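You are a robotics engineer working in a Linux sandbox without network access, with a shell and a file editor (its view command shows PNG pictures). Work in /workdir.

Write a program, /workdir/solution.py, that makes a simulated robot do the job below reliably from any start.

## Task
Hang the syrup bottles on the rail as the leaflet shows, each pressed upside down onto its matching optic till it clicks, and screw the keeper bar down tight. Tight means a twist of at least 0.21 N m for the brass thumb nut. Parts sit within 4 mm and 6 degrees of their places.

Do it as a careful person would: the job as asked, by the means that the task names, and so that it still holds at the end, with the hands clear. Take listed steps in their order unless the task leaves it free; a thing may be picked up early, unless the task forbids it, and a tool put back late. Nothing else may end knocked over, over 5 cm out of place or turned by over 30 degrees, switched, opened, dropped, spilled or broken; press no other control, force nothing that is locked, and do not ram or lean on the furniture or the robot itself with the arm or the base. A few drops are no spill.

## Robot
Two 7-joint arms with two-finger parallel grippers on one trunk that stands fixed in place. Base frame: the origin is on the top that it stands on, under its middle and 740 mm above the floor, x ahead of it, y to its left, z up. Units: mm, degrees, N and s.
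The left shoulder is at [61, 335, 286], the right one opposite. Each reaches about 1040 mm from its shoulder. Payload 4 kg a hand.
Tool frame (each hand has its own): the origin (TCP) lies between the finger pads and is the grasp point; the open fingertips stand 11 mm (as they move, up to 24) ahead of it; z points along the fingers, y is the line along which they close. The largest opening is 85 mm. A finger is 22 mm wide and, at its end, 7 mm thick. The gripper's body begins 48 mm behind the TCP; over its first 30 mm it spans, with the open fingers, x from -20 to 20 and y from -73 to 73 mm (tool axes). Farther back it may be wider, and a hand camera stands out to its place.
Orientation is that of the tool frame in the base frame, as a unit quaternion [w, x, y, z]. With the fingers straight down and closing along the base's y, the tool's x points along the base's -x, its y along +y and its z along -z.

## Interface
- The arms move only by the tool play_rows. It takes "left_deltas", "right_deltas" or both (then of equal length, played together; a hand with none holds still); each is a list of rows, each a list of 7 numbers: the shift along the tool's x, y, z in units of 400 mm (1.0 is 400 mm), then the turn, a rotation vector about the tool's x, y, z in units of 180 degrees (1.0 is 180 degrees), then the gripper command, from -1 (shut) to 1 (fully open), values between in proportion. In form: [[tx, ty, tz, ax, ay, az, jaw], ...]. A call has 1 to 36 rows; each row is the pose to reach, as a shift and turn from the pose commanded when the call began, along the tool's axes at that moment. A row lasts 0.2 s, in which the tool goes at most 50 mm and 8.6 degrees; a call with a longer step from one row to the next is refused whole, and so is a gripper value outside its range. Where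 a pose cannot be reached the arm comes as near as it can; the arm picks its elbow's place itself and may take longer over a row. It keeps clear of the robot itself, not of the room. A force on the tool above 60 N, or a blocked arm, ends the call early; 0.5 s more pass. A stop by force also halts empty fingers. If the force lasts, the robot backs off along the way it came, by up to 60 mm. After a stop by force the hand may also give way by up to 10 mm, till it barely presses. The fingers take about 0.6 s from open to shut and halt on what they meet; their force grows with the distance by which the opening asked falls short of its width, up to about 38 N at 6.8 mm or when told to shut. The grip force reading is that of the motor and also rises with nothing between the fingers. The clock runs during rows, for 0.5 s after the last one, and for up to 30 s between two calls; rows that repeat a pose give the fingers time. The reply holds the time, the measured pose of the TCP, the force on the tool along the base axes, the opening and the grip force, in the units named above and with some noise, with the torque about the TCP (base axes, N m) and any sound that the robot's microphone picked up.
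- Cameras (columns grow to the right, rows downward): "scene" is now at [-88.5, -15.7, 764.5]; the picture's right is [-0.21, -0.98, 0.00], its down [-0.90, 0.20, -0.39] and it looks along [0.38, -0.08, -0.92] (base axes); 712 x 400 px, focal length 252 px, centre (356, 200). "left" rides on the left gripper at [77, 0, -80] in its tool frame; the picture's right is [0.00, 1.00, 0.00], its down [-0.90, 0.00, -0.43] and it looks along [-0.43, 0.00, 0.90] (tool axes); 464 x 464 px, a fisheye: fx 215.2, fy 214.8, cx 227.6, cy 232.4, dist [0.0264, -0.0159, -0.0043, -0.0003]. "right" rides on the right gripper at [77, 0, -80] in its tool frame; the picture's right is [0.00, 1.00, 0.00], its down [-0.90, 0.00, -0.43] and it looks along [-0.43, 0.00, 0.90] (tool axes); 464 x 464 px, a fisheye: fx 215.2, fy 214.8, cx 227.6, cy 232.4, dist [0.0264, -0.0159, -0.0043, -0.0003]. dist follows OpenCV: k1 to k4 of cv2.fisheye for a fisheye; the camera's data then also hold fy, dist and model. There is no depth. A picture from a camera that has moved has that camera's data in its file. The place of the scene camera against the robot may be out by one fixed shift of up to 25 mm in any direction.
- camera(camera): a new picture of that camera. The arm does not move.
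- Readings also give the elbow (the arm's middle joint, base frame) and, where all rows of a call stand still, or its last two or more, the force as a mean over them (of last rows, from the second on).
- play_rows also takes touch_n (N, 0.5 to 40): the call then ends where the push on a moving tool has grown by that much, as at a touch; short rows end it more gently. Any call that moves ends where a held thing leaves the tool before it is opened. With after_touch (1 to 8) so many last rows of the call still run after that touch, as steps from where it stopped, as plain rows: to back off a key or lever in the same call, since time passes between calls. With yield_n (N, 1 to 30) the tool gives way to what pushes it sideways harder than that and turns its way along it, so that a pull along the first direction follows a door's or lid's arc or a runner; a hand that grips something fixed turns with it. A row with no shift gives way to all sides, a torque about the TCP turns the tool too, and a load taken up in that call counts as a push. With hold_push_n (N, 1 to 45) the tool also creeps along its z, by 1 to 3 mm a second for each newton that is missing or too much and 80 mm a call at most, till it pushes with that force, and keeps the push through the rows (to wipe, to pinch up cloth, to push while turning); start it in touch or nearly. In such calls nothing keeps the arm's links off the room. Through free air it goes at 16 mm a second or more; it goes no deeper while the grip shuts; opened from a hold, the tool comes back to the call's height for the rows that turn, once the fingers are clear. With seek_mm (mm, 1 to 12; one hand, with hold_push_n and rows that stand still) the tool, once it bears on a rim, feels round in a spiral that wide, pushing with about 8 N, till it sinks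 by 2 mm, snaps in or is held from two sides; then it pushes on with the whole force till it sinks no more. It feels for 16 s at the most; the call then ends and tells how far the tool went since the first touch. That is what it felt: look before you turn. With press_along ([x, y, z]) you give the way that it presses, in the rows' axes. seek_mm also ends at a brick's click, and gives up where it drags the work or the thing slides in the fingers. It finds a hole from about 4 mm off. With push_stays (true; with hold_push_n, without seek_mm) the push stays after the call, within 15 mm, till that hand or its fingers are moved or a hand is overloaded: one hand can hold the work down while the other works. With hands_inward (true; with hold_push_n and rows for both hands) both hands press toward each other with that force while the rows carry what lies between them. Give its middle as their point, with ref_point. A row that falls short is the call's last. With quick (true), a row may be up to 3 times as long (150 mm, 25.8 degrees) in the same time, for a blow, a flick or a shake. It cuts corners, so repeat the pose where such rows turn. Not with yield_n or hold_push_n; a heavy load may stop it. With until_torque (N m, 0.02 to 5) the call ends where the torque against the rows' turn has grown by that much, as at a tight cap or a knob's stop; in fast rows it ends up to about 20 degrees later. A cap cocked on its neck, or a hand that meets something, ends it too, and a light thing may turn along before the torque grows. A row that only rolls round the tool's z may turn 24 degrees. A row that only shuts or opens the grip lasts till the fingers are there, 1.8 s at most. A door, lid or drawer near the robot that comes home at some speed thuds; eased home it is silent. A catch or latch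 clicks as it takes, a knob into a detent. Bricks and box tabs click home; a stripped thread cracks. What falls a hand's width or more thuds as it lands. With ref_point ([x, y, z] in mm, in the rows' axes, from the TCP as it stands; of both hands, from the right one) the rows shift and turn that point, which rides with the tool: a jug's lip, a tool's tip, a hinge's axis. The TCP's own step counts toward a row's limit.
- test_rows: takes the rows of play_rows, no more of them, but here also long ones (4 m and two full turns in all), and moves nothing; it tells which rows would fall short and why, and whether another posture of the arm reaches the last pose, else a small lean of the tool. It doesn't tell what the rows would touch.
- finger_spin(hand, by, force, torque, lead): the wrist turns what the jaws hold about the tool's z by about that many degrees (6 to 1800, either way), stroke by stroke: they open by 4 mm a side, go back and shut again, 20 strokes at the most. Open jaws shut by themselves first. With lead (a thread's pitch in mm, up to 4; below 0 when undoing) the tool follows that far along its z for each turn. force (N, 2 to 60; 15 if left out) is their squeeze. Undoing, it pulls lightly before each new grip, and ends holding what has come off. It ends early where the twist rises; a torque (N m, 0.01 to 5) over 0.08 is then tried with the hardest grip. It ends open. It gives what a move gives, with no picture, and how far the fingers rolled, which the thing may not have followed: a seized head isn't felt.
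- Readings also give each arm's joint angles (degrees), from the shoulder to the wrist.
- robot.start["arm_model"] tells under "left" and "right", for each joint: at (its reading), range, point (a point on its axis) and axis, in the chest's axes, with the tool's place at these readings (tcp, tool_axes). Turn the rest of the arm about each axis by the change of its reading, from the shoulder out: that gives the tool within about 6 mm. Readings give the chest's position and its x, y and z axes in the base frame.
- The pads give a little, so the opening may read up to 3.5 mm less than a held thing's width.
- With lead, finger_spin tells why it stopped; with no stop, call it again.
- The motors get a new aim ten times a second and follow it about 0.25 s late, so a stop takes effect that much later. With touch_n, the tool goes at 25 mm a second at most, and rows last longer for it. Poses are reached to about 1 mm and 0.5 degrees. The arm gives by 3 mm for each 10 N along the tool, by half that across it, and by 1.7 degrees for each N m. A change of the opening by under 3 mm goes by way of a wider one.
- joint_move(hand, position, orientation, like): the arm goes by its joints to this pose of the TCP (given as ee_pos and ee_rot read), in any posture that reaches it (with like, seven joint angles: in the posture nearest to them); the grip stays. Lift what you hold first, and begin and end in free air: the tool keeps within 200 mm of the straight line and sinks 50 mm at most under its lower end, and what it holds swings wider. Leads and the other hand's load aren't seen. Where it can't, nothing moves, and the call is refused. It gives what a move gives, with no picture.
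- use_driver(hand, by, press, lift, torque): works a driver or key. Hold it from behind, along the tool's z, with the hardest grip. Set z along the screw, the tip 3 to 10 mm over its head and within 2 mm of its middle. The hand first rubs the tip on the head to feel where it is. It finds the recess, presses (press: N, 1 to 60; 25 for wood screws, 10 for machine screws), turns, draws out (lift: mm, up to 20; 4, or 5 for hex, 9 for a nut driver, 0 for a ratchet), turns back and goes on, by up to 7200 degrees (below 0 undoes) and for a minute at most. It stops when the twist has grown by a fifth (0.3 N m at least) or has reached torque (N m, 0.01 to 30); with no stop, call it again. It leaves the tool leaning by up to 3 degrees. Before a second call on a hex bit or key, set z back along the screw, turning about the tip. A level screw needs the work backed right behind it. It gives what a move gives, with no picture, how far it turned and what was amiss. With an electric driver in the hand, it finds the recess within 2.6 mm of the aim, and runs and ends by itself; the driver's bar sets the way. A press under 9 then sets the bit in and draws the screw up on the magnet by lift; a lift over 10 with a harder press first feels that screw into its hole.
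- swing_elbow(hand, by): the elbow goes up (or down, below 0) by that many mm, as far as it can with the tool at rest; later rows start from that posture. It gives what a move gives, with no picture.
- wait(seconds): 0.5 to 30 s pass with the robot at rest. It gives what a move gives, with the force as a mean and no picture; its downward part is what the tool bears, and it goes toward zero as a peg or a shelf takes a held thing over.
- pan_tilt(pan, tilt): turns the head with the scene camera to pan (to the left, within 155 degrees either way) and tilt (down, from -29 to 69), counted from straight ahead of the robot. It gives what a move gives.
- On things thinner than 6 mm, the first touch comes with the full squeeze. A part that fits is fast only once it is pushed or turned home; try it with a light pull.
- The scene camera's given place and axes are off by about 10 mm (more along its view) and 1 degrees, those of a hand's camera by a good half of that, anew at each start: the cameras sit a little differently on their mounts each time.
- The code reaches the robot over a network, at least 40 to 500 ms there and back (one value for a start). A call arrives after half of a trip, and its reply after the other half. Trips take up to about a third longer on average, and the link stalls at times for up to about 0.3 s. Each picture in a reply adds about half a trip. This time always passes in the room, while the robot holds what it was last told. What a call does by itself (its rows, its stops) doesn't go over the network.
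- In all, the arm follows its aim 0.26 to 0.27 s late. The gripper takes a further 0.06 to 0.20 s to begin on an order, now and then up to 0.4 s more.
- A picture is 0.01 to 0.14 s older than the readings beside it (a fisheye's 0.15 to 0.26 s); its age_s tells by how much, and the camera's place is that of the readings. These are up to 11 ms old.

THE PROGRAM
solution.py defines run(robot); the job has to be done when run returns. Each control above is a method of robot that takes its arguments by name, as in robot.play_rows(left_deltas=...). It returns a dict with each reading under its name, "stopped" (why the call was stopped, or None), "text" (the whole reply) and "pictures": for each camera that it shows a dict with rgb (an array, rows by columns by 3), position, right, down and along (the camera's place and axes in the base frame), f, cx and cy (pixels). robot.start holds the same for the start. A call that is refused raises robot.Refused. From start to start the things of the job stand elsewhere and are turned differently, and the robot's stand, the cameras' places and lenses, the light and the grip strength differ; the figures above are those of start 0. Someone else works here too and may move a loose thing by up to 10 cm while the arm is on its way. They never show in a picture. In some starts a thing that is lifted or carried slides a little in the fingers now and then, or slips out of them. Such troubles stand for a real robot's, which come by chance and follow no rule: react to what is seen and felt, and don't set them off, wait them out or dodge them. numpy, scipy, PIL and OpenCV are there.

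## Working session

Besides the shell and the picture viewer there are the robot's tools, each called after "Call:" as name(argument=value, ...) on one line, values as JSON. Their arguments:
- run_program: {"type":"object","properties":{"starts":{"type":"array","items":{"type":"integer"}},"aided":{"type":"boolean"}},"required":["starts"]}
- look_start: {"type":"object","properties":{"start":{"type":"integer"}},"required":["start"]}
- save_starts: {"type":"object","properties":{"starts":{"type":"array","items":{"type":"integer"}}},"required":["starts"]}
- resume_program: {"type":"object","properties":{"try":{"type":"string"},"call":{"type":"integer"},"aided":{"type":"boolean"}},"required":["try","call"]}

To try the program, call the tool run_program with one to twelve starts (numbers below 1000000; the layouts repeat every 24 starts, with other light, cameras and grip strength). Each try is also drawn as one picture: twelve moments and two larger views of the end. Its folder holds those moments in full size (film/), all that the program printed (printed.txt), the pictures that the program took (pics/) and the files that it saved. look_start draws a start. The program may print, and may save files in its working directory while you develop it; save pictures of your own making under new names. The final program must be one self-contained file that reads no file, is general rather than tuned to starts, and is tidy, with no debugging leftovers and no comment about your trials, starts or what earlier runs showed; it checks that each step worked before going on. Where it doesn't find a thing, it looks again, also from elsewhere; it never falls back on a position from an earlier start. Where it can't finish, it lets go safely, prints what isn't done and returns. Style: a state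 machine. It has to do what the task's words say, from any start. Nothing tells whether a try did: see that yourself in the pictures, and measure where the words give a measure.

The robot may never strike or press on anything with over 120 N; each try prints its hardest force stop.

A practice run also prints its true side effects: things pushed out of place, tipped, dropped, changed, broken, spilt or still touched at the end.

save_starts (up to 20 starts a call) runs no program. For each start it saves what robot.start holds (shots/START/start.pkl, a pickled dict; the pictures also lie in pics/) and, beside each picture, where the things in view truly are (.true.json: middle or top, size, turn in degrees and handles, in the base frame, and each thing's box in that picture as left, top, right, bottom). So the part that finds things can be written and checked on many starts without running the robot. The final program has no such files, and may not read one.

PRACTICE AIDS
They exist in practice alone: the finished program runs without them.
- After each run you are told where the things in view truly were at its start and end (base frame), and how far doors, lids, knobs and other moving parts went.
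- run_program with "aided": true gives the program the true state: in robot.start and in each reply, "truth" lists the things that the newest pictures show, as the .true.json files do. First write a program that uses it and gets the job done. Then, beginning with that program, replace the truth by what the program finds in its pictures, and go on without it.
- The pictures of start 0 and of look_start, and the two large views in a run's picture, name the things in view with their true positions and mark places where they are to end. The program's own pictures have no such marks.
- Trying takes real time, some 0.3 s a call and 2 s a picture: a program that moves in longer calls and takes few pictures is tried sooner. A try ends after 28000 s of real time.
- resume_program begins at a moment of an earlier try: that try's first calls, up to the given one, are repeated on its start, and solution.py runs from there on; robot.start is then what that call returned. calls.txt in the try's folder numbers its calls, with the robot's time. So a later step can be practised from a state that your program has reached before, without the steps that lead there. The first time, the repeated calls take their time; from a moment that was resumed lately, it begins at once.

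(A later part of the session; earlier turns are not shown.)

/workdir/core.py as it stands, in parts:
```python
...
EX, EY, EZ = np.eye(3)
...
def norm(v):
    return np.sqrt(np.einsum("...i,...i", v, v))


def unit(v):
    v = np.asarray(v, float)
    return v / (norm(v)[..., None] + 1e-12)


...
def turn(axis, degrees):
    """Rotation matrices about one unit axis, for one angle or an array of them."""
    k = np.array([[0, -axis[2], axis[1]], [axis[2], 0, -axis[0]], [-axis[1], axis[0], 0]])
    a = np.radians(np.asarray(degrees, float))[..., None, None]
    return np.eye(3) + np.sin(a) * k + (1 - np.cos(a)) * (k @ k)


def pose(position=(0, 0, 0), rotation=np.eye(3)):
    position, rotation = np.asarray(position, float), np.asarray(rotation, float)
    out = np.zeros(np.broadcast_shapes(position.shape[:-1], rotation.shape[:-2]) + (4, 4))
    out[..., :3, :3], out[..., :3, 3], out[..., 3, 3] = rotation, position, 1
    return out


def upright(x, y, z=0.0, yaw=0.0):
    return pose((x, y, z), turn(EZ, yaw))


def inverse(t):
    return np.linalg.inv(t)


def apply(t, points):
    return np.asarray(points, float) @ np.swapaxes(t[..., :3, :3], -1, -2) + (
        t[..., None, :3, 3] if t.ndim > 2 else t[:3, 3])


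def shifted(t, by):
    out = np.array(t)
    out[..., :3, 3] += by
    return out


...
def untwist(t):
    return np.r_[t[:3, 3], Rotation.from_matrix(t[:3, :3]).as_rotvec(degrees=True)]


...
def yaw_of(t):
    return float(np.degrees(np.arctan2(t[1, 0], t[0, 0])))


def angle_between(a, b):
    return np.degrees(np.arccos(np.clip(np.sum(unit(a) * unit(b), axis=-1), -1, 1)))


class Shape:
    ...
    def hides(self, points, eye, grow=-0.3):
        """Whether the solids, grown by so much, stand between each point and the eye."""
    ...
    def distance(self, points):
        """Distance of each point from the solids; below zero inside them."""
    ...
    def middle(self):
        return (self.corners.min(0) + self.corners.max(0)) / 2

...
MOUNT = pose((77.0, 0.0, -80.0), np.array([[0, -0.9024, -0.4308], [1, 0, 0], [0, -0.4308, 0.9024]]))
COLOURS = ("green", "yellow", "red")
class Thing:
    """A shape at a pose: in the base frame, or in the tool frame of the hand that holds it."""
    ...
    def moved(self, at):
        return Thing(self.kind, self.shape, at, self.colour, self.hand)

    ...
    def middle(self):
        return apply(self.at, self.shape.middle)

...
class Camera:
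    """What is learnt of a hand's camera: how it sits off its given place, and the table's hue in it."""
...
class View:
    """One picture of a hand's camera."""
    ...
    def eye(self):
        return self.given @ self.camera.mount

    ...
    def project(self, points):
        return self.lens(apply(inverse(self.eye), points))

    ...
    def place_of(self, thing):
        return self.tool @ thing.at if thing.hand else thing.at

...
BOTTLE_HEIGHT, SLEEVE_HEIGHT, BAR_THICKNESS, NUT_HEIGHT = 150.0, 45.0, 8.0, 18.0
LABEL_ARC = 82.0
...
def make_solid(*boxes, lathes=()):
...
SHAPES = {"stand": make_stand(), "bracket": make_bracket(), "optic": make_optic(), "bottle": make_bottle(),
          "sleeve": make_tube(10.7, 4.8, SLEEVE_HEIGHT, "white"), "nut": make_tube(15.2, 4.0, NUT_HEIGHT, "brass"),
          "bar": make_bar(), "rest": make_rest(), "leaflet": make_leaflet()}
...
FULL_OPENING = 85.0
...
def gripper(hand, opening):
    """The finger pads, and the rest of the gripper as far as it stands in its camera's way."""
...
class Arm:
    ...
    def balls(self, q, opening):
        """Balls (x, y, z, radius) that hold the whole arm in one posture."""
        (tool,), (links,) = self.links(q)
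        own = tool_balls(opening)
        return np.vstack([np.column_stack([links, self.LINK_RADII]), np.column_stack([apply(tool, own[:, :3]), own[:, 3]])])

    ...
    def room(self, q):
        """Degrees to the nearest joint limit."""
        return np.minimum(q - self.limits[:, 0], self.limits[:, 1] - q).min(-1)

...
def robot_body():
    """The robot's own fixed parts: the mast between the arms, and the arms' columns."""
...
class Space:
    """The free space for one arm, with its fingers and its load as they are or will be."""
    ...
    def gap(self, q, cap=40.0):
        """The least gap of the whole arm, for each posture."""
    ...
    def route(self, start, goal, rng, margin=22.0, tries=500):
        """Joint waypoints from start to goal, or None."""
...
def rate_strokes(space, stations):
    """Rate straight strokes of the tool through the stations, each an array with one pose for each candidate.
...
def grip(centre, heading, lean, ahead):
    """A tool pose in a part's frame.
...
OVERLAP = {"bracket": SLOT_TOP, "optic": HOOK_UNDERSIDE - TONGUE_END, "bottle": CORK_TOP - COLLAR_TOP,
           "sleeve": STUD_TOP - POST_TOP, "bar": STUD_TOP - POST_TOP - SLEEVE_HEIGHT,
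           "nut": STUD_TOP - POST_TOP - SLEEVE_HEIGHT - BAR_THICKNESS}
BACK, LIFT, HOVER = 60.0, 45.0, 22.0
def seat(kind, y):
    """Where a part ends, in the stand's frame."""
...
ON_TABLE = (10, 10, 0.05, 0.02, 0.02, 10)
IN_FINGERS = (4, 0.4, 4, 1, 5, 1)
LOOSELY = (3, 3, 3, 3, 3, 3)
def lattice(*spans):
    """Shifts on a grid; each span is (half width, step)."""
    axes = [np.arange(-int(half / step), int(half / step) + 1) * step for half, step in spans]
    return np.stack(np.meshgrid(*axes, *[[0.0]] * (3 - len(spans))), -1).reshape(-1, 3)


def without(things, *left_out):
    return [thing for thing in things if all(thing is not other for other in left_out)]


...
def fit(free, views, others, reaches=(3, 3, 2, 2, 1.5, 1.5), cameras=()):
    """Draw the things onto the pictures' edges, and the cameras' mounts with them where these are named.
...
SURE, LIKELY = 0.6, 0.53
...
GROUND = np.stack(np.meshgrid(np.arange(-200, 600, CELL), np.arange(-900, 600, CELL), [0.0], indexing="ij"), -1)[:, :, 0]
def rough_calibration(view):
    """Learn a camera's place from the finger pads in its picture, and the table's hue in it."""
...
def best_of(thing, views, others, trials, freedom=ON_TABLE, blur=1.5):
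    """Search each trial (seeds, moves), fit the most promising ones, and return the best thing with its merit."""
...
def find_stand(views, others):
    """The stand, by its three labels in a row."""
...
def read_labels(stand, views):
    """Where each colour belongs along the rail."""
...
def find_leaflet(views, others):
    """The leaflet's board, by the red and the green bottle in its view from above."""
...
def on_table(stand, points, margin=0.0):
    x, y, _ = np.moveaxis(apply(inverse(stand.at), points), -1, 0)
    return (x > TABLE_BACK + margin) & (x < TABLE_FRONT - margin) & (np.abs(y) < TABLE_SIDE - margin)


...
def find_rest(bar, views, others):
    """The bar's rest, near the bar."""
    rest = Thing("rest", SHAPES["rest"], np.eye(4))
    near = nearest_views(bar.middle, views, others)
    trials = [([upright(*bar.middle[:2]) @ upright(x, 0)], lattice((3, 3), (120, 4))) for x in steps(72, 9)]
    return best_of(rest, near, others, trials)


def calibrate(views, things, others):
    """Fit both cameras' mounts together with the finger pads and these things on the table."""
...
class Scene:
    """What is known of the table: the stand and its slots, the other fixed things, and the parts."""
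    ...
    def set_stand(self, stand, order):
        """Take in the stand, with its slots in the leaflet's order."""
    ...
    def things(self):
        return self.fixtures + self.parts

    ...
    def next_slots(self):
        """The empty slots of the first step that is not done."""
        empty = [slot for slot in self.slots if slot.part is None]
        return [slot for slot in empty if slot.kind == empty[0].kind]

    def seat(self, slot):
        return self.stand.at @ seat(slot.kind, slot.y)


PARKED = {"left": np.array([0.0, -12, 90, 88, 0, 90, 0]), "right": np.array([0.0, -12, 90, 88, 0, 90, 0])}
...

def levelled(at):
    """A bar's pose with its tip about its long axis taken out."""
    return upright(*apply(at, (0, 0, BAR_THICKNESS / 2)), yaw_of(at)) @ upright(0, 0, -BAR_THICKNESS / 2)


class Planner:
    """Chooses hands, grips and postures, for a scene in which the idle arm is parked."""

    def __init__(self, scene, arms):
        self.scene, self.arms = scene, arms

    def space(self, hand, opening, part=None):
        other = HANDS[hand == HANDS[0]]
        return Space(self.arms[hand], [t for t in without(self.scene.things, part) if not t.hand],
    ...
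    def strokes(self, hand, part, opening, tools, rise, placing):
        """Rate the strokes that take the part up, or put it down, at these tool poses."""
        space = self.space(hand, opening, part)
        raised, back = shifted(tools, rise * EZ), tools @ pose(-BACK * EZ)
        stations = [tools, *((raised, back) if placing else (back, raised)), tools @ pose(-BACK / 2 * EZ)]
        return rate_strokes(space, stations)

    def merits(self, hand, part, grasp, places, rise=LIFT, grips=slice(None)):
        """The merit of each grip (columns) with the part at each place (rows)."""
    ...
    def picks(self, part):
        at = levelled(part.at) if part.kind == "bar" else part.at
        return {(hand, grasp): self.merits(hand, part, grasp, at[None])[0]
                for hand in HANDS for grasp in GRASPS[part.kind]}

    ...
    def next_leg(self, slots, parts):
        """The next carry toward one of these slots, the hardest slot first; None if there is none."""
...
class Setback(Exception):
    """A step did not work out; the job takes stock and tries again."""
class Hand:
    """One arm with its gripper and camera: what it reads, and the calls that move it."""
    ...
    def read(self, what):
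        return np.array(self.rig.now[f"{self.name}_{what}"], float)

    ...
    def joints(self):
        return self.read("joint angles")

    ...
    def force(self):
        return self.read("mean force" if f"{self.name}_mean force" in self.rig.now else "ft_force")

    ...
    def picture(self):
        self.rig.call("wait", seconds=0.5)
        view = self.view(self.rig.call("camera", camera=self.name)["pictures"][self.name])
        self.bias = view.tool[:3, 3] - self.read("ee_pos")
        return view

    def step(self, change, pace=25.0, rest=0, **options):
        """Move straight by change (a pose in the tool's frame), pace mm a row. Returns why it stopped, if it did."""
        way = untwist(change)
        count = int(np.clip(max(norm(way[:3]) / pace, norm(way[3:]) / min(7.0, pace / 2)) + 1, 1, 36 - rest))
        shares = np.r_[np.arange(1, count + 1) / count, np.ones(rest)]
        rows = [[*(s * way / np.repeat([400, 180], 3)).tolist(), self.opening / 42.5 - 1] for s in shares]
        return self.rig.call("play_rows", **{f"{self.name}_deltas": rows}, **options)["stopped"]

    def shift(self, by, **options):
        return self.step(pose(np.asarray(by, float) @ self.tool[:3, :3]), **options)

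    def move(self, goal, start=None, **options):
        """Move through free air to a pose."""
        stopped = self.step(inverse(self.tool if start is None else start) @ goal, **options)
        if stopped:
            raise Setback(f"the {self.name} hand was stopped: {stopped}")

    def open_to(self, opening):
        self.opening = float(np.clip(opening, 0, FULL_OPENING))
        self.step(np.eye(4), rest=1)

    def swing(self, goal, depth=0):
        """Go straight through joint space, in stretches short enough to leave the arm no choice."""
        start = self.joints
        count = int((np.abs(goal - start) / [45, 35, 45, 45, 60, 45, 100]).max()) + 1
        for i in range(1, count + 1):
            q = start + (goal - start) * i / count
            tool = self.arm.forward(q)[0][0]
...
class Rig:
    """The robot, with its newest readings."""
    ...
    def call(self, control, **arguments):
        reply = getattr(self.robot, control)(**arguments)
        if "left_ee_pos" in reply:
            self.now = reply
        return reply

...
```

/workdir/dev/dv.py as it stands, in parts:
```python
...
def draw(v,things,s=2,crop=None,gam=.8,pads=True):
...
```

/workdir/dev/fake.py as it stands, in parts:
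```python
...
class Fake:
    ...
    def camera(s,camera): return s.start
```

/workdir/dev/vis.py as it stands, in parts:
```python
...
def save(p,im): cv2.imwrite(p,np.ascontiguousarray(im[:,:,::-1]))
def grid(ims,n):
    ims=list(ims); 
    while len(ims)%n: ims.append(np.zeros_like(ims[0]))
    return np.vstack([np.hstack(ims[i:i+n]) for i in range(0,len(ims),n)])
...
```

```bash
cd /workdir; export OMP_NUM_THREADS=1 OPENBLAS_NUM_THREADS=1
mkdir -p /tmp/bg && cp core.py /tmp/bg/ && (nohup python -m dev.p2 5 6 7 8 9 10 11 12 13 14 15 16 17 18 19 20 21 23 > /tmp/plan24 2>&1 &) ; sleep 3
cat > src/n_pilot.py <<'E'
HEADROOM = 180.0


class Pilot:
    """Takes the arms through free space, one at a time, with the other one parked."""

    def __init__(self, rig, scene, planner):
        self.rig, self.scene, self.planner = rig, scene, planner
        self.rng = np.random.default_rng(0)
        self.unseen = [Thing("unseen", make_solid(((-400, 520), (-900, 450), (0, 255))), np.eye(4))]

    def space(self, hand):
        other = self.rig.other(hand)
        load = next(((t.kind, t.at) for t in self.scene.parts if t.hand == hand.name), None)
        return Space(hand.arm, [t for t in self.scene.things if not t.hand] + self.unseen,
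                     other.arm.balls(other.joints, other.width), self.scene.wall, max(hand.width, hand.opening), load)

    def travel(self, hand, postures):
        """Go to the first of these postures to which there is a way."""
        space = self.space(hand)
        for posture in postures[:4]:
            path = space.route(hand.joints, posture, self.rng)
            if path:
                for waypoint in path[1:]:
                    hand.swing(waypoint)
                return
        raise Setback(f"the {hand.name} arm has no way to its goal")

    def park(self, hand):
        posture = np.r_[PARKED[hand.name][:6], np.clip(hand.joints[6], -120, 120)]
        if np.abs(hand.joints - posture)[:6].max() > 10:
            self.travel(hand, [posture])

    def engage(self, name):
        hand = self.rig.hands[name]
        self.park(self.rig.other(hand))
        return hand

    @staticmethod
    def effort(hand, postures):
        return np.abs(postures - hand.joints) @ [1, 1, 1, 1, 0.6, 0.6, 0.3] / 60

    def enter(self, hand, part, opening, tools, rise, placing):
        """Go to the entry of the best stroke to one of these tool poses; returns that pose's index."""
        index, merit, postures = self.planner.strokes(hand.name, part, opening, tools, rise, placing)
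        if not len(index):
            raise Setback(f"the {hand.name} hand has no room for the {part}")
        best = np.argsort(self.effort(hand, postures) - merit)
        best = best[index[best] == index[best[0]]]
        self.travel(hand, postures[best])
        return index[best[0]]

    def look_from(self, hand, tool):
        """A picture from this tool pose."""
        postures, _ = hand.arm.postures(tool[None])
        postures = postures[(hand.arm.room(postures) > 8) & (self.space(hand).gap(postures) > 15)]
        self.travel(hand, postures[np.argsort(self.effort(hand, postures))])
        return hand.picture()

    def look_at(self, point, distance, leans, worth):
        """A picture of a point from above the loose things; worth rates the directions from the point to the eye."""
        turns = np.array([grip((0, 0, 0), heading, lean, 0) for heading in range(0, 360, 20) for lean in leans])
        outward = -(turns @ MOUNT)[:, :3, 2]
        tools = shifted(turns, point + distance * outward - (turns @ MOUNT)[:, :3, 3])
        tools[:, 2, 3] = np.maximum(tools[:, 2, 3], HEADROOM + 15)
        eyes = (tools @ MOUNT)[:, :3, 3]
        around = point + lattice((20, 20), (20, 20))
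        others = [t for t in self.scene.things if not t.hand and t.shape.distance(apply(inverse(t.at), point[None]))[0] > 5]
        clear = np.array([1 - np.any([t.shape.hides(apply(inverse(t.at), around), apply(inverse(t.at), eye))
                                      for t in others], axis=0).mean() for eye in eyes])
        value = worth(unit(eyes - point)) + 40 * clear
        options = []
        for hand in self.rig.hands.values():
            space = self.planner.space(hand.name, FULL_OPENING)
            index, merit, postures = rate_strokes(space, [tools])
            rating = value[index] + np.minimum(merit, 24) - self.effort(hand, postures) - 30 * (space.gap(postures) < 20)
            best = np.argsort(-rating)[:4]
            options += [(rating[best[0]], hand.name, postures[best])] if len(best) else []
        if not options:
            raise Setback("no hand can look there")
        _, name, postures = max(options, key=lambda option: option[0])
        hand = self.engage(name)
        hand.open_to(FULL_OPENING)
        self.travel(hand, postures)
        return hand.picture()
E
cat > src/p_job.py <<'E'
SURVEY = [("right", (310, -290, 335), 180), ("right", (290, -620, 335), 180), ("right", (210, -570, 340), 90),
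          ("left", (310, -70, 335), 180), ("left", (290, 210, 335), 180), ("left", (200, 90, 340), -90)]
KIT = ([(kind, colour) for kind in ("bottle", "optic") for colour in COLOURS]
       + [("bar", None)] + [("bracket", None)] * 3 + [("nut", None)] * 2 + [("sleeve", None)] * 2)
THREAD_PITCH, TIGHT = 1.25, 0.3
PRESS = {"bracket": 15, "optic": 15, "bottle": 35, "sleeve": 10, "bar": 12, "nut": 8}


class GiveUp(Exception):
    """The job cannot be finished."""


class Job:
    """The state machine: each state is a method that returns the next one."""

    def __init__(self, robot):
        self.rig, self.scene = Rig(robot), Scene()
        self.planner = Planner(self.scene, {name: hand.arm for name, hand in self.rig.hands.items()})
        self.pilot = Pilot(self.rig, self.scene, self.planner)
        self.missing = [Thing(kind, SHAPES[kind], None, colour) for kind, colour in KIT]
        self.views, self.labelled = [], []
        self.leg = self.hand = None
        self.setbacks = 0

    def run(self):
        state = self.survey
        while state:
            try:
                state = state()
            except Setback as setback:
                print(f"Setback: {setback}.")
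                self.setbacks += 1
                state = self.recover
            except GiveUp as reason:
                print(f"Giving up: {reason}.")
                return

    def recover(self):
        raise GiveUp("no recovery")

    def survey(self):
        """Look over the whole table, and find the stand and the leaflet."""
        scene = self.scene
        self.views = [hand.view(self.rig.robot.start["pictures"][name]) for name, hand in self.rig.hands.items()]
        for view in self.views:
            rough_calibration(view)
        for name, position, heading in SURVEY:
            self.views.append(self.pilot.look_from(self.pilot.engage(name), grip(position, heading, 0, 0)))
        stand, merit_found = find_stand(self.views, scene.things)
        if merit_found < 0.45:
            raise GiveUp("the stand was not found")
        calibrate(self.views, [stand], scene.things)
        scene.set_stand(stand, read_labels(stand, self.views))
        leaflet, merit_found = find_leaflet(self.views, scene.things)
        if merit_found > 0.45:
            scene.fixtures.append(leaflet)
        self.take_stock()
        calibrate(self.views, [stand] + [part for part in scene.parts if part.kind != "bar"], scene.things)
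        self.pilot.unseen = []
        return self.search

    def take_stock(self):
        """Look for the missing parts in the pictures that are still true."""
        scene = self.scene
        for part in list(self.missing):
            found, merit_found = (find_bar if part.kind == "bar" else find_part)(
                part.moved(np.eye(4)), self.views, scene.things, scene.free_ground)
            if merit_found > LIKELY:
                self.missing.remove(part)
                scene.parts.append(found)
                if part.kind == "bar" and all(t.kind != "rest" for t in scene.fixtures):
                    rest, merit_found = find_rest(found, self.views, scene.things)
                    scene.fixtures += [rest] * (merit_found > 0.35)

    def search(self):
        """Look again, from elsewhere each time, until no part is missing."""
        sweep = itertools.cycle(apply(self.scene.stand.at, [(x, y, 30) for x in (140, -80) for y in (0, 300, -300, 520, -520)]))
        for number in range(16):
            if not self.missing:
                return self.choose
            last = self.missing[0]
            point = np.r_[last.middle[:2], 30] if last.at is not None and number < 3 else next(sweep)
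            seen = unit(np.array([view.eye[:3, 3] for view in self.views] + [point - EZ]) - point)
            self.views.append(self.pilot.look_at(point, 280, (0, 20), lambda way: angle_between(way[:, None], seen).min(1).clip(0, 40)))
            self.take_stock()
        raise GiveUp("not found: " + ", ".join(map(str, self.missing)))

    def choose(self):
        """Decide on the next carry."""
        slots = self.scene.next_slots
        if not slots:
            return self.finish
        self.leg = self.planner.next_leg(slots, [part for part in self.scene.loose if part.kind == slots[0].kind])
        if self.leg is None:
            raise GiveUp(f"no hand can bring the {slots[0]} to its place")
        if self.leg.part.kind == "bottle" and self.leg.part not in self.labelled:
            return self.read_label
        return self.approach

    def read_label(self):
        """Look at a bottle from the side until it is clear which way its label faces."""
        bottle = self.leg.part
        point, views = apply(bottle.at, (0, 0, 60)), []
        for _ in range(2):
            edges = turn(EZ, [-LABEL_ARC, LABEL_ARC]) @ bottle.at[:3, 0]
            seen = unit(np.array([view.eye[:3, 3] for view in views] + [point - EZ]) - point)
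            views.append(self.pilot.look_at(point, 230, (-25, -10), lambda way: 40 * (way @ edges.T).max(1)
                                            + angle_between(way[:, None], seen).min(1).clip(0, 60)))
            if not self.track(bottle, views[-1]):
                return self.search
        self.labelled.append(bottle)
        return self.choose

    def track(self, part, view):
        """Correct a loose part's pose by a new picture. If it is not there any more, it counts as missing."""
        found, merit_found = follow_part(part, view, without(self.scene.things, part))
        if merit_found > 0.45:
            part.at = found.at
            return True
        print(f"The {part} is not where it was.")
        self.lose(part)
        self.views = [view]
        self.take_stock()
        return False

    def lose(self, part):
        self.scene.parts.remove(part)
        self.missing.append(part)

    def approach(self):
        """Bring the open hand before the part, and see that the part is still there."""
        leg = self.leg
        hand = self.hand = self.pilot.engage(leg.hand)
        hand.open_to(leg.grasp.opening)
        planned = grip_frame(leg.part) @ leg.grip
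        self.pilot.enter(hand, leg.part, leg.grasp.opening, planned[None], LIFT, placing=False)
        if not self.track(leg.part, hand.picture()):
            return self.search
        change = untwist(inverse(planned) @ grip_frame(leg.part) @ leg.grip)
        return self.grasp if norm(change[:3]) < 8 and norm(change[3:]) < 8 else self.choose

    def grasp(self):
        """Take the part, and lift it."""
        leg, hand, part = self.leg, self.hand, self.leg.part
        tool = grip_frame(part) @ leg.grip
        hand.move(tool @ pose(-0.7 * BACK * EZ))
        hand.step(inverse(hand.tool) @ tool, touch_n=5)
        if norm(hand.tool[:3, 3] - tool[:3, 3]) > 4:
            raise Setback(f"the fingers met something on their way to the {part}")
        hand.open_to(0)
        if abs(hand.gape - leg.grasp.width) > 3:
            raise Setback(f"the fingers did not close on the {part}")
        in_hand = inverse(hand.tool) @ part.at
        part.at, part.hand = shifted(in_hand, (inverse(leg.grip) - in_hand)[1, 3] * EY), hand.name
        self.views = []
        hand.move(shifted(hand.tool, LIFT * EZ))
        return self.carry

    def carry(self):
        """Bring the part over its goal."""
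        leg = self.leg
        goals = self.planner.goals(leg.slot) if leg.slot else leg.goal[None]
        leg.goal = goals[self.pilot.enter(self.hand, leg.part, leg.grasp.opening, goals @ leg.grip, leg.rise, placing=True)]
        return self.align if leg.slot else self.set_down

    def set_down(self):
        """Lower the part onto the table."""
        leg, hand = self.leg, self.hand
        hand.move(shifted(leg.goal @ leg.grip, 20 * EZ))
        if not hand.shift(-32 * EZ, pace=4, touch_n=3):
            raise Setback(f"the {leg.part} did not meet the table")
        return self.release

    def sight(self):
        """Where the tool must be for the held part to sit in its slot, from a picture of both."""
        leg, scene = self.leg, self.scene
        view, support = self.hand.picture(), scene.support(leg.slot)
        others = without(scene.things, leg.part, support)
        held, merit_found = follow_held(leg.part, view, others + [support])
        if merit_found < 0.35:
            raise Setback(f"the {leg.part} is not seen in the hand")
        seen = support.moved(support.at)
        fit({held: IN_FINGERS, seen: IN_PLACE}, [view], others)
        leg.part.at = held.at
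        home = scene.stand.at @ seat(support.kind, leg.slot.y) if support is not scene.stand else support.at
        self.seat_seen = seen.at @ inverse(home) @ leg.goal
        return self.seat_seen @ inverse(held.at)

    def align(self):
        """Bring the part just over its seat."""
        self.hand.move(shifted(self.sight(), (OVERLAP[self.leg.part.kind] + 7) * EZ), pace=10)
        return self.insert

    def insert(self):
        """Lower the part onto its seat, feeling for the way in if it stands up on a rim, and press it home."""
        hand, kind = self.hand, self.leg.part.kind
        home = self.sight()
        hand.move(shifted(home, (OVERLAP[kind] + 2.5) * EZ), pace=10)
        hand.step(inverse(hand.tool) @ shifted(home, -2 * EZ), pace=5, touch_n=5)
        if kind == "nut":
            return self.screw
        if hand.tool[2, 3] > home[2, 3] + OVERLAP[kind] - 3:
            hand.press(PRESS[kind], seek_mm=4)
        else:
            hand.press(PRESS[kind])
        self.home = home
        if hand.tool[2, 3] > home[2, 3] + 2.5:
            raise Setback(f"the {self.leg.part} did not go home")
        return self.release

    def screw(self):
        """Run the nut down its stud until it is tight."""
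        for _ in range(6):
            reply = self.rig.call("finger_spin", hand=self.hand.name, by=1800, lead=THREAD_PITCH, torque=TIGHT)
            if reply["stopped"]:
                break
        return self.release

    def release(self):
        """Open the fingers and draw back."""
        leg, hand, part = self.leg, self.hand, self.leg.part
        part.at, part.hand = self.seat_seen if leg.slot else hand.tool @ part.at, None
        if not leg.slot:
            part.at = upright(*part.at[:2, 3], 0, yaw_of(part.at))
        hand.open_to(leg.grasp.opening)
        hand.move(hand.tool @ pose(-BACK * EZ), pace=15)
        return self.inspect if leg.slot else self.settle

    def settle(self):
        """See that the part stands where it was put."""
        return self.choose if self.track(self.leg.part, self.hand.picture()) else self.search

    def inspect(self):
        """See that the part sits in its slot."""
        leg = self.leg
        view = self.hand.picture()
        fit({leg.part: LOOSELY}, [view], self.scene.things)
        leg.slot.part = leg.part
        return self.choose

    def finish(self):
        for hand in self.rig.hands.values():
            self.pilot.park(hand)
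        print("Done.")
E
cat > src/z_run.py <<'E'
def run(robot):
    Job(robot).run()
E
python - <<'E'
p='src/k_scene.py'; s=open(p).read()
s+='''
    def support(self, slot):
        """The thing that bears the slot's part."""
        below = {"optic": "bracket", "bottle": "optic"}.get(slot.kind)
        return next((other.part for other in self.slots if (other.kind, other.y) == (below, slot.y)), self.stand)

    @property
    def free_ground(self):
        """The cells of the ground grid on which a part can stand and be seen."""
        free = on_table(self.stand, GROUND)
        for leaflet in (t for t in self.fixtures if t.kind == "leaflet"):
            x, y, _ = np.moveaxis(apply(inverse(upright(*leaflet.at[:2, 3], 0, yaw_of(leaflet.at))), GROUND), -1, 0)
            free &= (x > 0) | (np.abs(y) > 215 - 0.4 * x)
        return free
'''
open(p,'w').write(s)
p='src/l_planner.py'; s=open(p).read()
a=s.index('def levelled'); b=s.index('class Planner')
s=s[:a]+'''def grip_frame(part):
    """The frame to which a part's grips refer: its own, but level for a bar that lies tipped."""
    if part.kind != "bar":
        return part.at
    return upright(*part.middle, yaw_of(part.at @ upright(0, 0, 0, 90)) - 90) @ upright(0, 0, -BAR_THICKNESS / 2)


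'''+s[b:]
s=s.replace('''        at = levelled(part.at) if part.kind == "bar" else part.at
        return {(hand, grasp): self.merits(hand, part, grasp, at[None])[0]''','''        return {(hand, grasp): self.merits(hand, part, grasp, grip_frame(part)[None])[0]''')
open(p,'w').write(s)
p='src/m_rig.py'; s=open(p).read()
s=s.replace('''    def open_to(self, opening):
        self.opening = float(np.clip(opening, 0, FULL_OPENING))
        self.step(np.eye(4), rest=1)
''','''    def open_to(self, opening):
        if opening != self.opening:
            self.opening = opening
            self.step(np.eye(4), rest=1)

    def press(self, force, **options):
        """Push straight down with this force. Returns the reply."""
        self.step(np.eye(4), rest=7, hold_push_n=force, press_along=(-self.tool[2, :3]).tolist(), **options)
        return self.rig.now
''')
open(p,'w').write(s)
p='src/h_fit.py'; s=open(p).read()
s=s.replace('''IN_FINGERS = (4, 0.4, 4, 1, 5, 1)''','''IN_FINGERS = (2, 0.3, 2, 1, 3, 1.5)
IN_PLACE = (2, 2, 0.7, 0.3, 0.3, 0.5)''')
open(p,'w').write(s)
p='src/i_find.py'; s=open(p).read()
s+='''

def follow_part(part, view, others):
    """A loose part near its last pose, from one close picture."""
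    turns = [part.pivot @ upright(0, 0, 0, yaw) @ inverse(part.pivot) @ part.at
             for yaw in ((0, -5, 5) if part.kind in ("bracket", "optic") else (0,))]
    freedom = (5, 5, 1, 0.5, 8, 3) if part.kind == "bar" else ON_TABLE[:5] + (5 if len(turns) > 1 else 0.02,)
    return best_of(part, [view], others, [(turns, lattice((6, 1.5), (6, 1.5)))], freedom)


def follow_held(part, view, others):
    """A part in the fingers, in which it may have slid or swung."""
    swings = [pose(rotation=turn(EY, angle)) @ part.at for angle in (0, -5, 5, -10, 10)]
    return best_of(part, [view], others, [(swings, lattice((9, 1.5), (0, 1), (9, 1.5)))], IN_FINGERS)
'''
open(p,'w').write(s)
E
sed -i 's/\[b-y\]/[b-z]/' mk.sh
cat > dev/hooks.py <<'E'

# ---- development hooks
import time as _time, pickle as _pickle
np.set_printoptions(suppress=True, precision=1, linewidth=200)
_LOG = open('log.txt', 'w')
def _log(*a): print(*a, file=_LOG, flush=True)
_call = Rig.call
def _logged(self, control, **k):
    self.n = getattr(self, 'n', 0) + 1
    try: r = _call(self, control, **k)
    except self.robot.Refused as e:
        self.n -= 1; _log('   refused', control, e); raise
    opts = {a: b for a, b in k.items() if a in ('touch_n', 'hold_push_n', 'seek_mm', 'by', 'torque', 'until_torque')}
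    h = k.get('hand') or k.get('camera') or ('left' if 'left_deltas' in k else 'right')
    extra = [l for l in r['text'].split('\n') if not l.startswith(('left_', 'right_', 'time', 'chest', 'head', 'truth', 'picture')) and l.strip()]
    if control == 'camera': _log(f'   #{self.n} pic {h}'); self.truth = r.get('truth')
    elif opts or r['stopped'] or any('sound' in l or 'heard' in l for l in extra):
        _log(f'   #{self.n} {control} {opts} pos', np.array(r[h + '_ee_pos']), 'F', np.array(r[h + '_ft_force']), 'w', r[h + '_gripper_width'], '|', r['stopped'], '|', ' / '.join(extra)[:420])
    return r
Rig.call = _logged
def _state(name):
    f = getattr(Job, name)
    def g(self):
        _JOB[0] = self
        _log(f'{name} #{getattr(self.rig, "n", 0)} t={self.rig.now["time"]:.0f} cpu={_time.process_time():.0f}', *([self.leg.part, self.leg.hand, self.leg.slot, np.array(self.leg.merit), 'z', (self.leg.goal @ self.leg.grip)[:3, 2] * 10] if name == 'approach' else []))
        if name == 'choose':
            S = self.scene
            _pickle.dump(dict(things=[(t.kind, t.at, t.colour) for t in S.things[4:]], slots=[(s.kind, s.y, s.colour, S.parts.index(s.part) if s.part else None) for s in S.slots],
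                 cams={n: (h.camera.mount, h.camera.table_hue) for n, h in self.rig.hands.items()}, labelled=[S.parts.index(p) for p in self.labelled if p in S.parts]), open(f'state_{getattr(self.rig, "n", 0)}.pkl', 'wb'))
            if STOP and S.next_slots and S.next_slots[0].kind == STOP: return None
        return f(self)
    setattr(Job, name, g)
_JOB = [None]
for _n in [n for n, v in vars(Job).items() if n in 'survey search choose read_label approach grasp carry set_down align insert screw release settle inspect finish recover'.split()]: _state(_n)
_pic = Hand.picture
def _picture(self):
    v = _pic(self); j = _JOB[0]
    _pickle.dump(dict(things=[(t.kind, t.at, t.colour, t.hand) for t in j.scene.things[4:]], mount=self.camera.mount, hue=self.camera.table_hue, gape=self.gape, hand=self.name,
                      part=j.scene.things[4:].index(j.leg.part) if j.leg and j.leg.part in j.scene.things else None, truth=self.rig.truth), open(f'pic_{self.rig.n}.pkl', 'wb'))
    return v
Hand.picture = _picture
def _wrap(name):
    f = globals()[name]
    def g(part, *a, **k):
        r = f(part, *a, **k)
        if r[0] is not None and name.startswith('follow'): _log(f'   {name} {part} {r[1]:.2f} change', untwist(inverse(part.pivot) @ r[0].at @ inverse(part.at) @ part.pivot))
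        else: _log(f'   {name} {part} {r[1]:.2f}', r[0].middle if r[0] else None)
        return r
    globals()[name] = g
for _n in ('follow_part', 'follow_held', 'find_part', 'find_bar'): _wrap(_n)
_sight = Job.sight
def _sight2(self):
    r = _sight(self); d = untwist(inverse(self.leg.goal) @ self.seat_seen)
    _log('   sight: move', r[:3, 3] - self.hand.tool[:3, 3], untwist(inverse(self.hand.tool) @ r)[3:], 'seat off', d, 'in hand', untwist(self.leg.part.at @ self.leg.grip), 'home', r[:3, 3] - self.hand.bias)
    return r
Job.sight = _sight2
_inspect = Job.inspect
def _inspect2(self):
    r = _inspect(self); _log('   seated off', untwist(inverse(self.leg.goal) @ self.leg.part.at)); return r
Job.inspect = _inspect2
_print = print
def print(*a, **k):
    _print(*a, **k)
    if 'file' not in k: _log('PRINT', *a)
STOP = None
def resume(path):
    def run(robot):
        d = _pickle.load(open(path, 'rb')); job = Job(robot); S = job.scene
        T = [Thing(k, SHAPES[k], at, c) for k, at, c in d['things']]
        S.set_stand(T[0], {c: y for k, y, c, _ in d['slots'] if k == 'optic'})
        S.fixtures += [t for t in T if t.kind in ('leaflet', 'rest')]; S.parts = [t for t in T if t.kind not in ('stand', 'leaflet', 'rest')]
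        for s, (_, _, _, i) in zip(S.slots, d['slots']): s.part = None if i is None else S.parts[i]
        for n, (m, hue) in d['cams'].items():
            h = job.rig.hands[n]; h.camera.mount, h.camera.table_hue = m, hue; h.opening = min(85.0, round(h.width))
        job.labelled = [S.parts[i] for i in d['labelled']]; job.missing = []; job.pilot.unseen = []
        job.survey = job.choose; job.run()
    return run
E
cat > dev.sh <<'E'
# usage: sh dev.sh [extra python line ...]
sh mk.sh > core.py; cat core.py dev/hooks.py > solution.py; for l in "$@"; do echo "$l" >> solution.py; done
E
sh dev.sh 'STOP="bottle"'; python -c "import solution"; rm -f log.txt; cat /tmp/plan24
```

```text
(no output)
```

Call:
run_program(starts=[50], aided=true)

```text
start 50: the program ran to its end; ended at 205 s after 70 calls; force stops 0; side effects: hang bracket0 is still touched; picture: runs/011_start50/film.png
truly, at the start (base frame, mm): rail bracket middle [254.0, -657.0, 21.0], turned 61.0 degrees; red optic middle [368.0, -622.0, 52.0], turned 97.0 degrees; rail bracket middle [263.0, -185.0, 21.0], turned -87.0 degrees; yellow optic middle [241.0, -467.0, 52.0], turned -49.0 degrees; rail bracket middle [332.0, -141.0, 21.0], turned -164.0 degrees; green optic middle [286.0, -566.0, 52.0], turned 98.0 degrees; spacer sleeve middle [270.0, -122.0, 23.0], turned -156.0 degrees; spacer sleeve middle [291.0, 107.0, 23.0], turned -127.0 degrees; keeper bar middle [397.0, -284.0, 16.0], turned 93.0 degrees; red syrup bottle middle [258.0, 168.0, 75.0], turned -88.0 degrees; yellow syrup bottle middle [333.0, -39.0, 75.0], turned -88.0 degrees; green syrup bottle middle [241.0, 4.0, 75.0], turned -121.0 degrees; brass thumb nut middle [286.0, -292.0, 9.0], turned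 -143.0 degrees; brass thumb nut middle [353.0, 51.0, 9.0], turned -170.0 degrees
truly, at the end (base frame, mm): rail bracket middle [162.0, -327.0, 99.0], turned 90.0 degrees; rail bracket middle [263.0, -185.0, 21.0], turned -87.0 degrees; yellow optic middle [241.0, -467.0, 52.0], turned -49.0 degrees; rail bracket middle [332.0, -141.0, 21.0], turned -164.0 degrees; spacer sleeve middle [270.0, -122.0, 23.0], turned -156.0 degrees; spacer sleeve middle [291.0, 107.0, 23.0], turned -127.0 degrees; keeper bar middle [397.0, -284.0, 16.0], turned 93.0 degrees; red syrup bottle middle [258.0, 168.0, 75.0], turned -88.0 degrees; yellow syrup bottle middle [333.0, -39.0, 75.0], turned -88.0 degrees; green syrup bottle middle [241.0, 4.0, 75.0], turned -121.0 degrees; brass thumb nut middle [286.0, -292.0, 9.0], turned -143.0 degrees; brass thumb nut middle [353.0, 51.0, 9.0], turned -170.0 degrees; leaflet middle [-28.0, -629.0, 133.0], turned 84.0 degrees
Setback: the bracket did not go home.
Giving up: no recovery.
```

```bash
cd /workdir; grep -v find_ runs/011_start50/log.txt | cut -c1-520 | tail -32; ls runs/011_start50/pics | grep png | tail -6; cat /tmp/plan24
```

```text
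approach #32 t=91 cpu=39 bracket right None [10.2  7.2] z [  0.   0. -10.]
   #40 pic right
   follow_part bracket 0.76 change [ 0.2 -0.6  0.   0.  -0.   0. ]
grasp #40 t=142 cpu=39
   #42 play_rows {'touch_n': 5} pos [ 257.8 -656.    37.1] F [-0.3 -0.6 -0.3] w 54.0 | None | right joints allow a turn about the tool's z of: [180.0, -300.0]
carry #44 t=151 cpu=39
set_down #45 t=154 cpu=39
   #47 play_rows {'touch_n': 3} pos [ 219.2 -680.    37.8] F [-0.7  0.7 -0.2] w 37.0 | stopped in row 8 (right hand): the force on the tool changed by as much as was asked; the commanded pose now lies on the row's line, as far along as the tool got | right joints allow a turn about the tool's z of: [220.0, -260.0] / stopped in row 8 (right hand): the force on the tool changed by as much as was asked; the commanded pose now lies on the row's line, as far along as the tool got
release #47 t=158 cpu=39
settle #49 t=162 cpu=39
   #51 pic right
   follow_part bracket 0.75 change [ 1.2 -0.1  0.   0.   0.  -0.1]
choose #51 t=163 cpu=40
approach #51 t=163 cpu=42 bracket right right bracket [7.2 7.2] z [-7.7 -0.  -6.4]
   #56 pic right
   follow_part bracket 0.81 change [-1.3 -0.   0.   0.   0.  -0.1]
grasp #56 t=177 cpu=43
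   #58 play_rows {'touch_n': 5} pos [ 243.2 -682.8   38.5] F [ 0.2 -0.7 -1.1] w 51.8 | None | right joints allow a turn about the tool's z of: [280.0, -180.0]
carry #60 t=185 cpu=43
align #62 t=191 cpu=43
   #64 pic right
   follow_held bracket 0.72 change [-5.1  0.   3.7  0.1 12.1 -0.3]
   sight: move [  5.3   0.1 -58.2] [ -0.1 -12.9   0.5] seat off [ 0.4  0.  -0.2  0.1 -0.  -0.1] in hand [-3.6  0.1  4.4  0.2 13.  -0.4] home [ 188.  -327.8   81.5]
insert #65 t=196 cpu=43
   #67 pic right
   follow_held bracket 0.48 change [-1.6 -0.  -0.2 -0.   5.6 -0.1]
   sight: move [  0.3   0.  -42.8] [ 0.4 -5.5 -0. ] seat off [ 0.3 -0.1  0.3  0.1 -0.1 -0.1] in hand [-4.5  0.1  4.3  0.2 18.4 -0.6] home [ 188.1 -328.1   80.4]
   #69 play_rows {'touch_n': 5} pos [ 189.1 -327.2  109.1] F [ 0.8 -0.2  1.1] w 33.8 | stopped in row 4 (right hand): the force on the tool changed by as much as was asked; the commanded pose now lies on the row's line, as far along as the tool got | right joints allow a turn about the tool's z of: [260.0, -270.0] / stopped in row 4 (right hand): the force on the tool changed by as much as was asked; the commanded pose now lies on the row's line, as far along as the tool got
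   #70 play_rows {'hold_push_n': 15} pos [ 189.8 -327.5  108. ] F [ 4.   0.3 14.9] w 33.8 | None | right joints allow a turn about the tool's z of: [260.0, -260.0]
PRINT Setback: the bracket did not go home.
recover #70 t=204 cpu=44
PRINT Giving up: no recovery.
045_left.png
056_right.png
069_right.png
075_right.png
085_right.png
088_right.png
5 147s bra~R10/7 bra-88R7/7 bra~R21/30 bra0L20/30 bra~R21/30 bra88L20/30 opt-88R20/20 opt88R19/24 opt0R24/30 bot~L16/16 bot-88L13/16 bot~L16/17 bot0L13/17 bot~R9/6 bot88R6/6 sle-155R27/27 sle155R24/30 bar0R23/24 nut-155R23/30 nut155L18/30
6 153s bra-88R5/7 bra0L24/30 bra~R28/30 bra88L25/30 opt~R23/20 opt-88R20/20 opt88R21/24 opt0R11/30 bot~L14/15 bot-88L11/15 bot~L16/17 bot0L13/17 bot~L9/6 bot88R6/6 sle-155R27/27 sle155R24/30 bar0R24/24 nut-155R23/30 nut155L22/30
```

View /workdir/runs/011_start50/film.png

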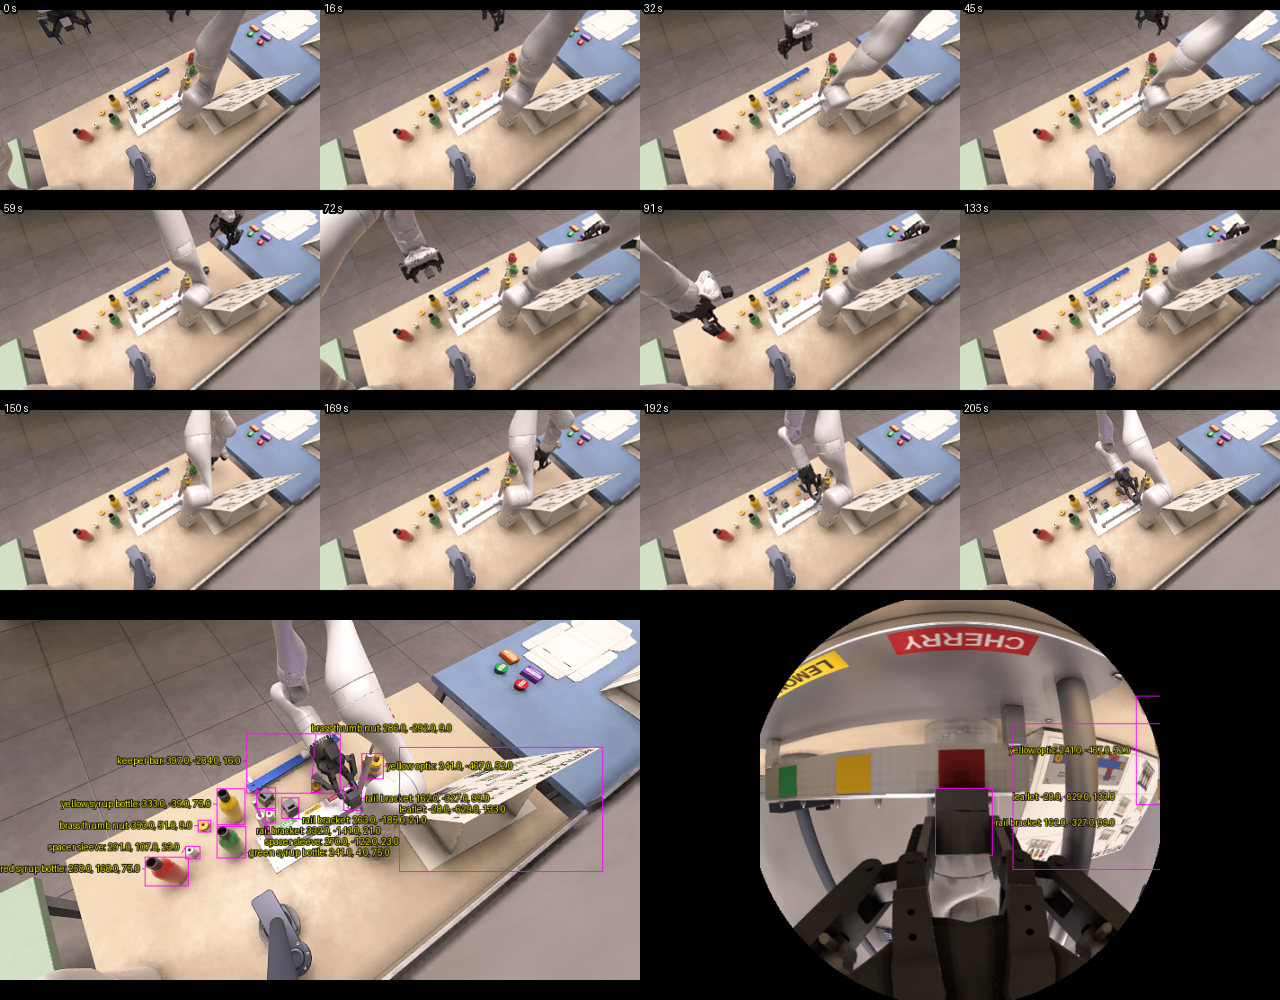

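```bash
cd /workdir; export OMP_NUM_THREADS=1 OPENBLAS_NUM_THREADS=1
cat > dev/ld.py <<'E'
from dev.dv import *
import re,os
def pics(run):
    P=sorted(glob.glob(f'runs/{run}/pics/*t.png')); P=[p for p in P if not os.path.basename(p).startswith('000')]
    N=sorted(int(re.findall(r'pic_(\d+)',f)[0]) for f in glob.glob(f'runs/{run}/pic_*.pkl'))
    return dict(zip(N[::-1],P[::-1]))
def load(run,n):
    d=pickle.load(open(f'runs/{run}/pic_{n}.pkl','rb')); c=Camera(d['hand']); c.mount,c.table_hue=d['mount'],d['hue']
    v=View(V.load(pics(run)[n]),c,gripper(d['hand'],d['gape']))
    T=[Thing(k,SHAPES[k],at,col,h) for k,at,col,h in d['things']]
    return v,robot_body()+T,(T[d['part']] if d['part'] is not None else None),d
def crop(v,t,w=70,h=None):
    c=v.project(apply(v.place_of(t),t.shape.middle)).astype(int); h=h or w
    x,y=np.clip(c[0]-w,0,464-2*w),np.clip(c[1]-h,0,464-2*h); return (x,y,x+2*w,y+2*h)
def pair(v,T,cr,s=3,gam=.55):
    return [draw(v,[],s,cr,gam,False),draw(v,T,s,cr,gam)]
E
cat > /tmp/a.py <<'E'
from dev.ld import *
ims=[]
for n in (56,64,67):
    v,T,p,d=load('011_start50',n); ims+=pair(v,T,crop(v,p,70,80),3)
V.save('v/a.png',V.grid(ims[0::2]+ims[1::2],3))
print(d['truth'][:1])
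E
PYTHONPATH=. python /tmp/a.py
```

```text
Traceback (most recent call last):
  File "/tmp/a.py", line 1, in <module>
    from dev.ld import *
  File "/workdir/dev/ld.py", line 1, in <module>
    from dev.dv import *
  File "/workdir/dev/dv.py", line 1, in <module>
    from core import *
  File "/workdir/core.py", line 4, in <module>
    import cv2
ModuleNotFoundError: No module named 'cv2'
```

View /workdir/v/a.png

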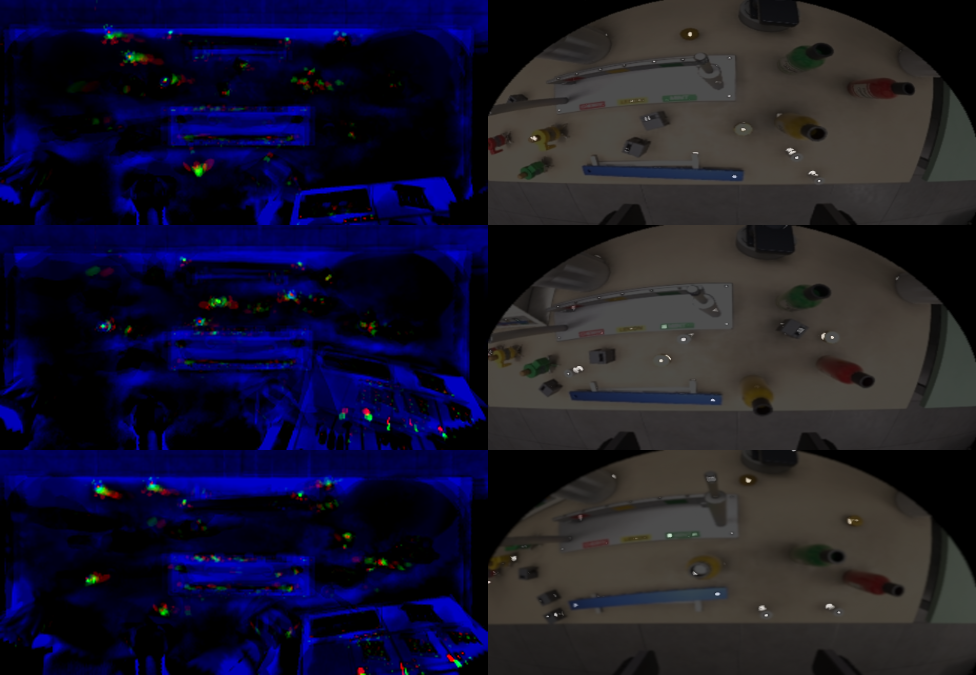

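```bash
cd /workdir; export OMP_NUM_THREADS=1 OPENBLAS_NUM_THREADS=1; cp /tmp/a.py dev/a.py; python -m dev.a
```

```text
[{'name': 'rail bracket', 'centre': [160.0, -328.0, 111.0], 'size': [34.0, 37.0, 42.0], 'yaw': 90.0, 'tilt': 13, 'foot_top_z': [86.0, 136.0]}]
```

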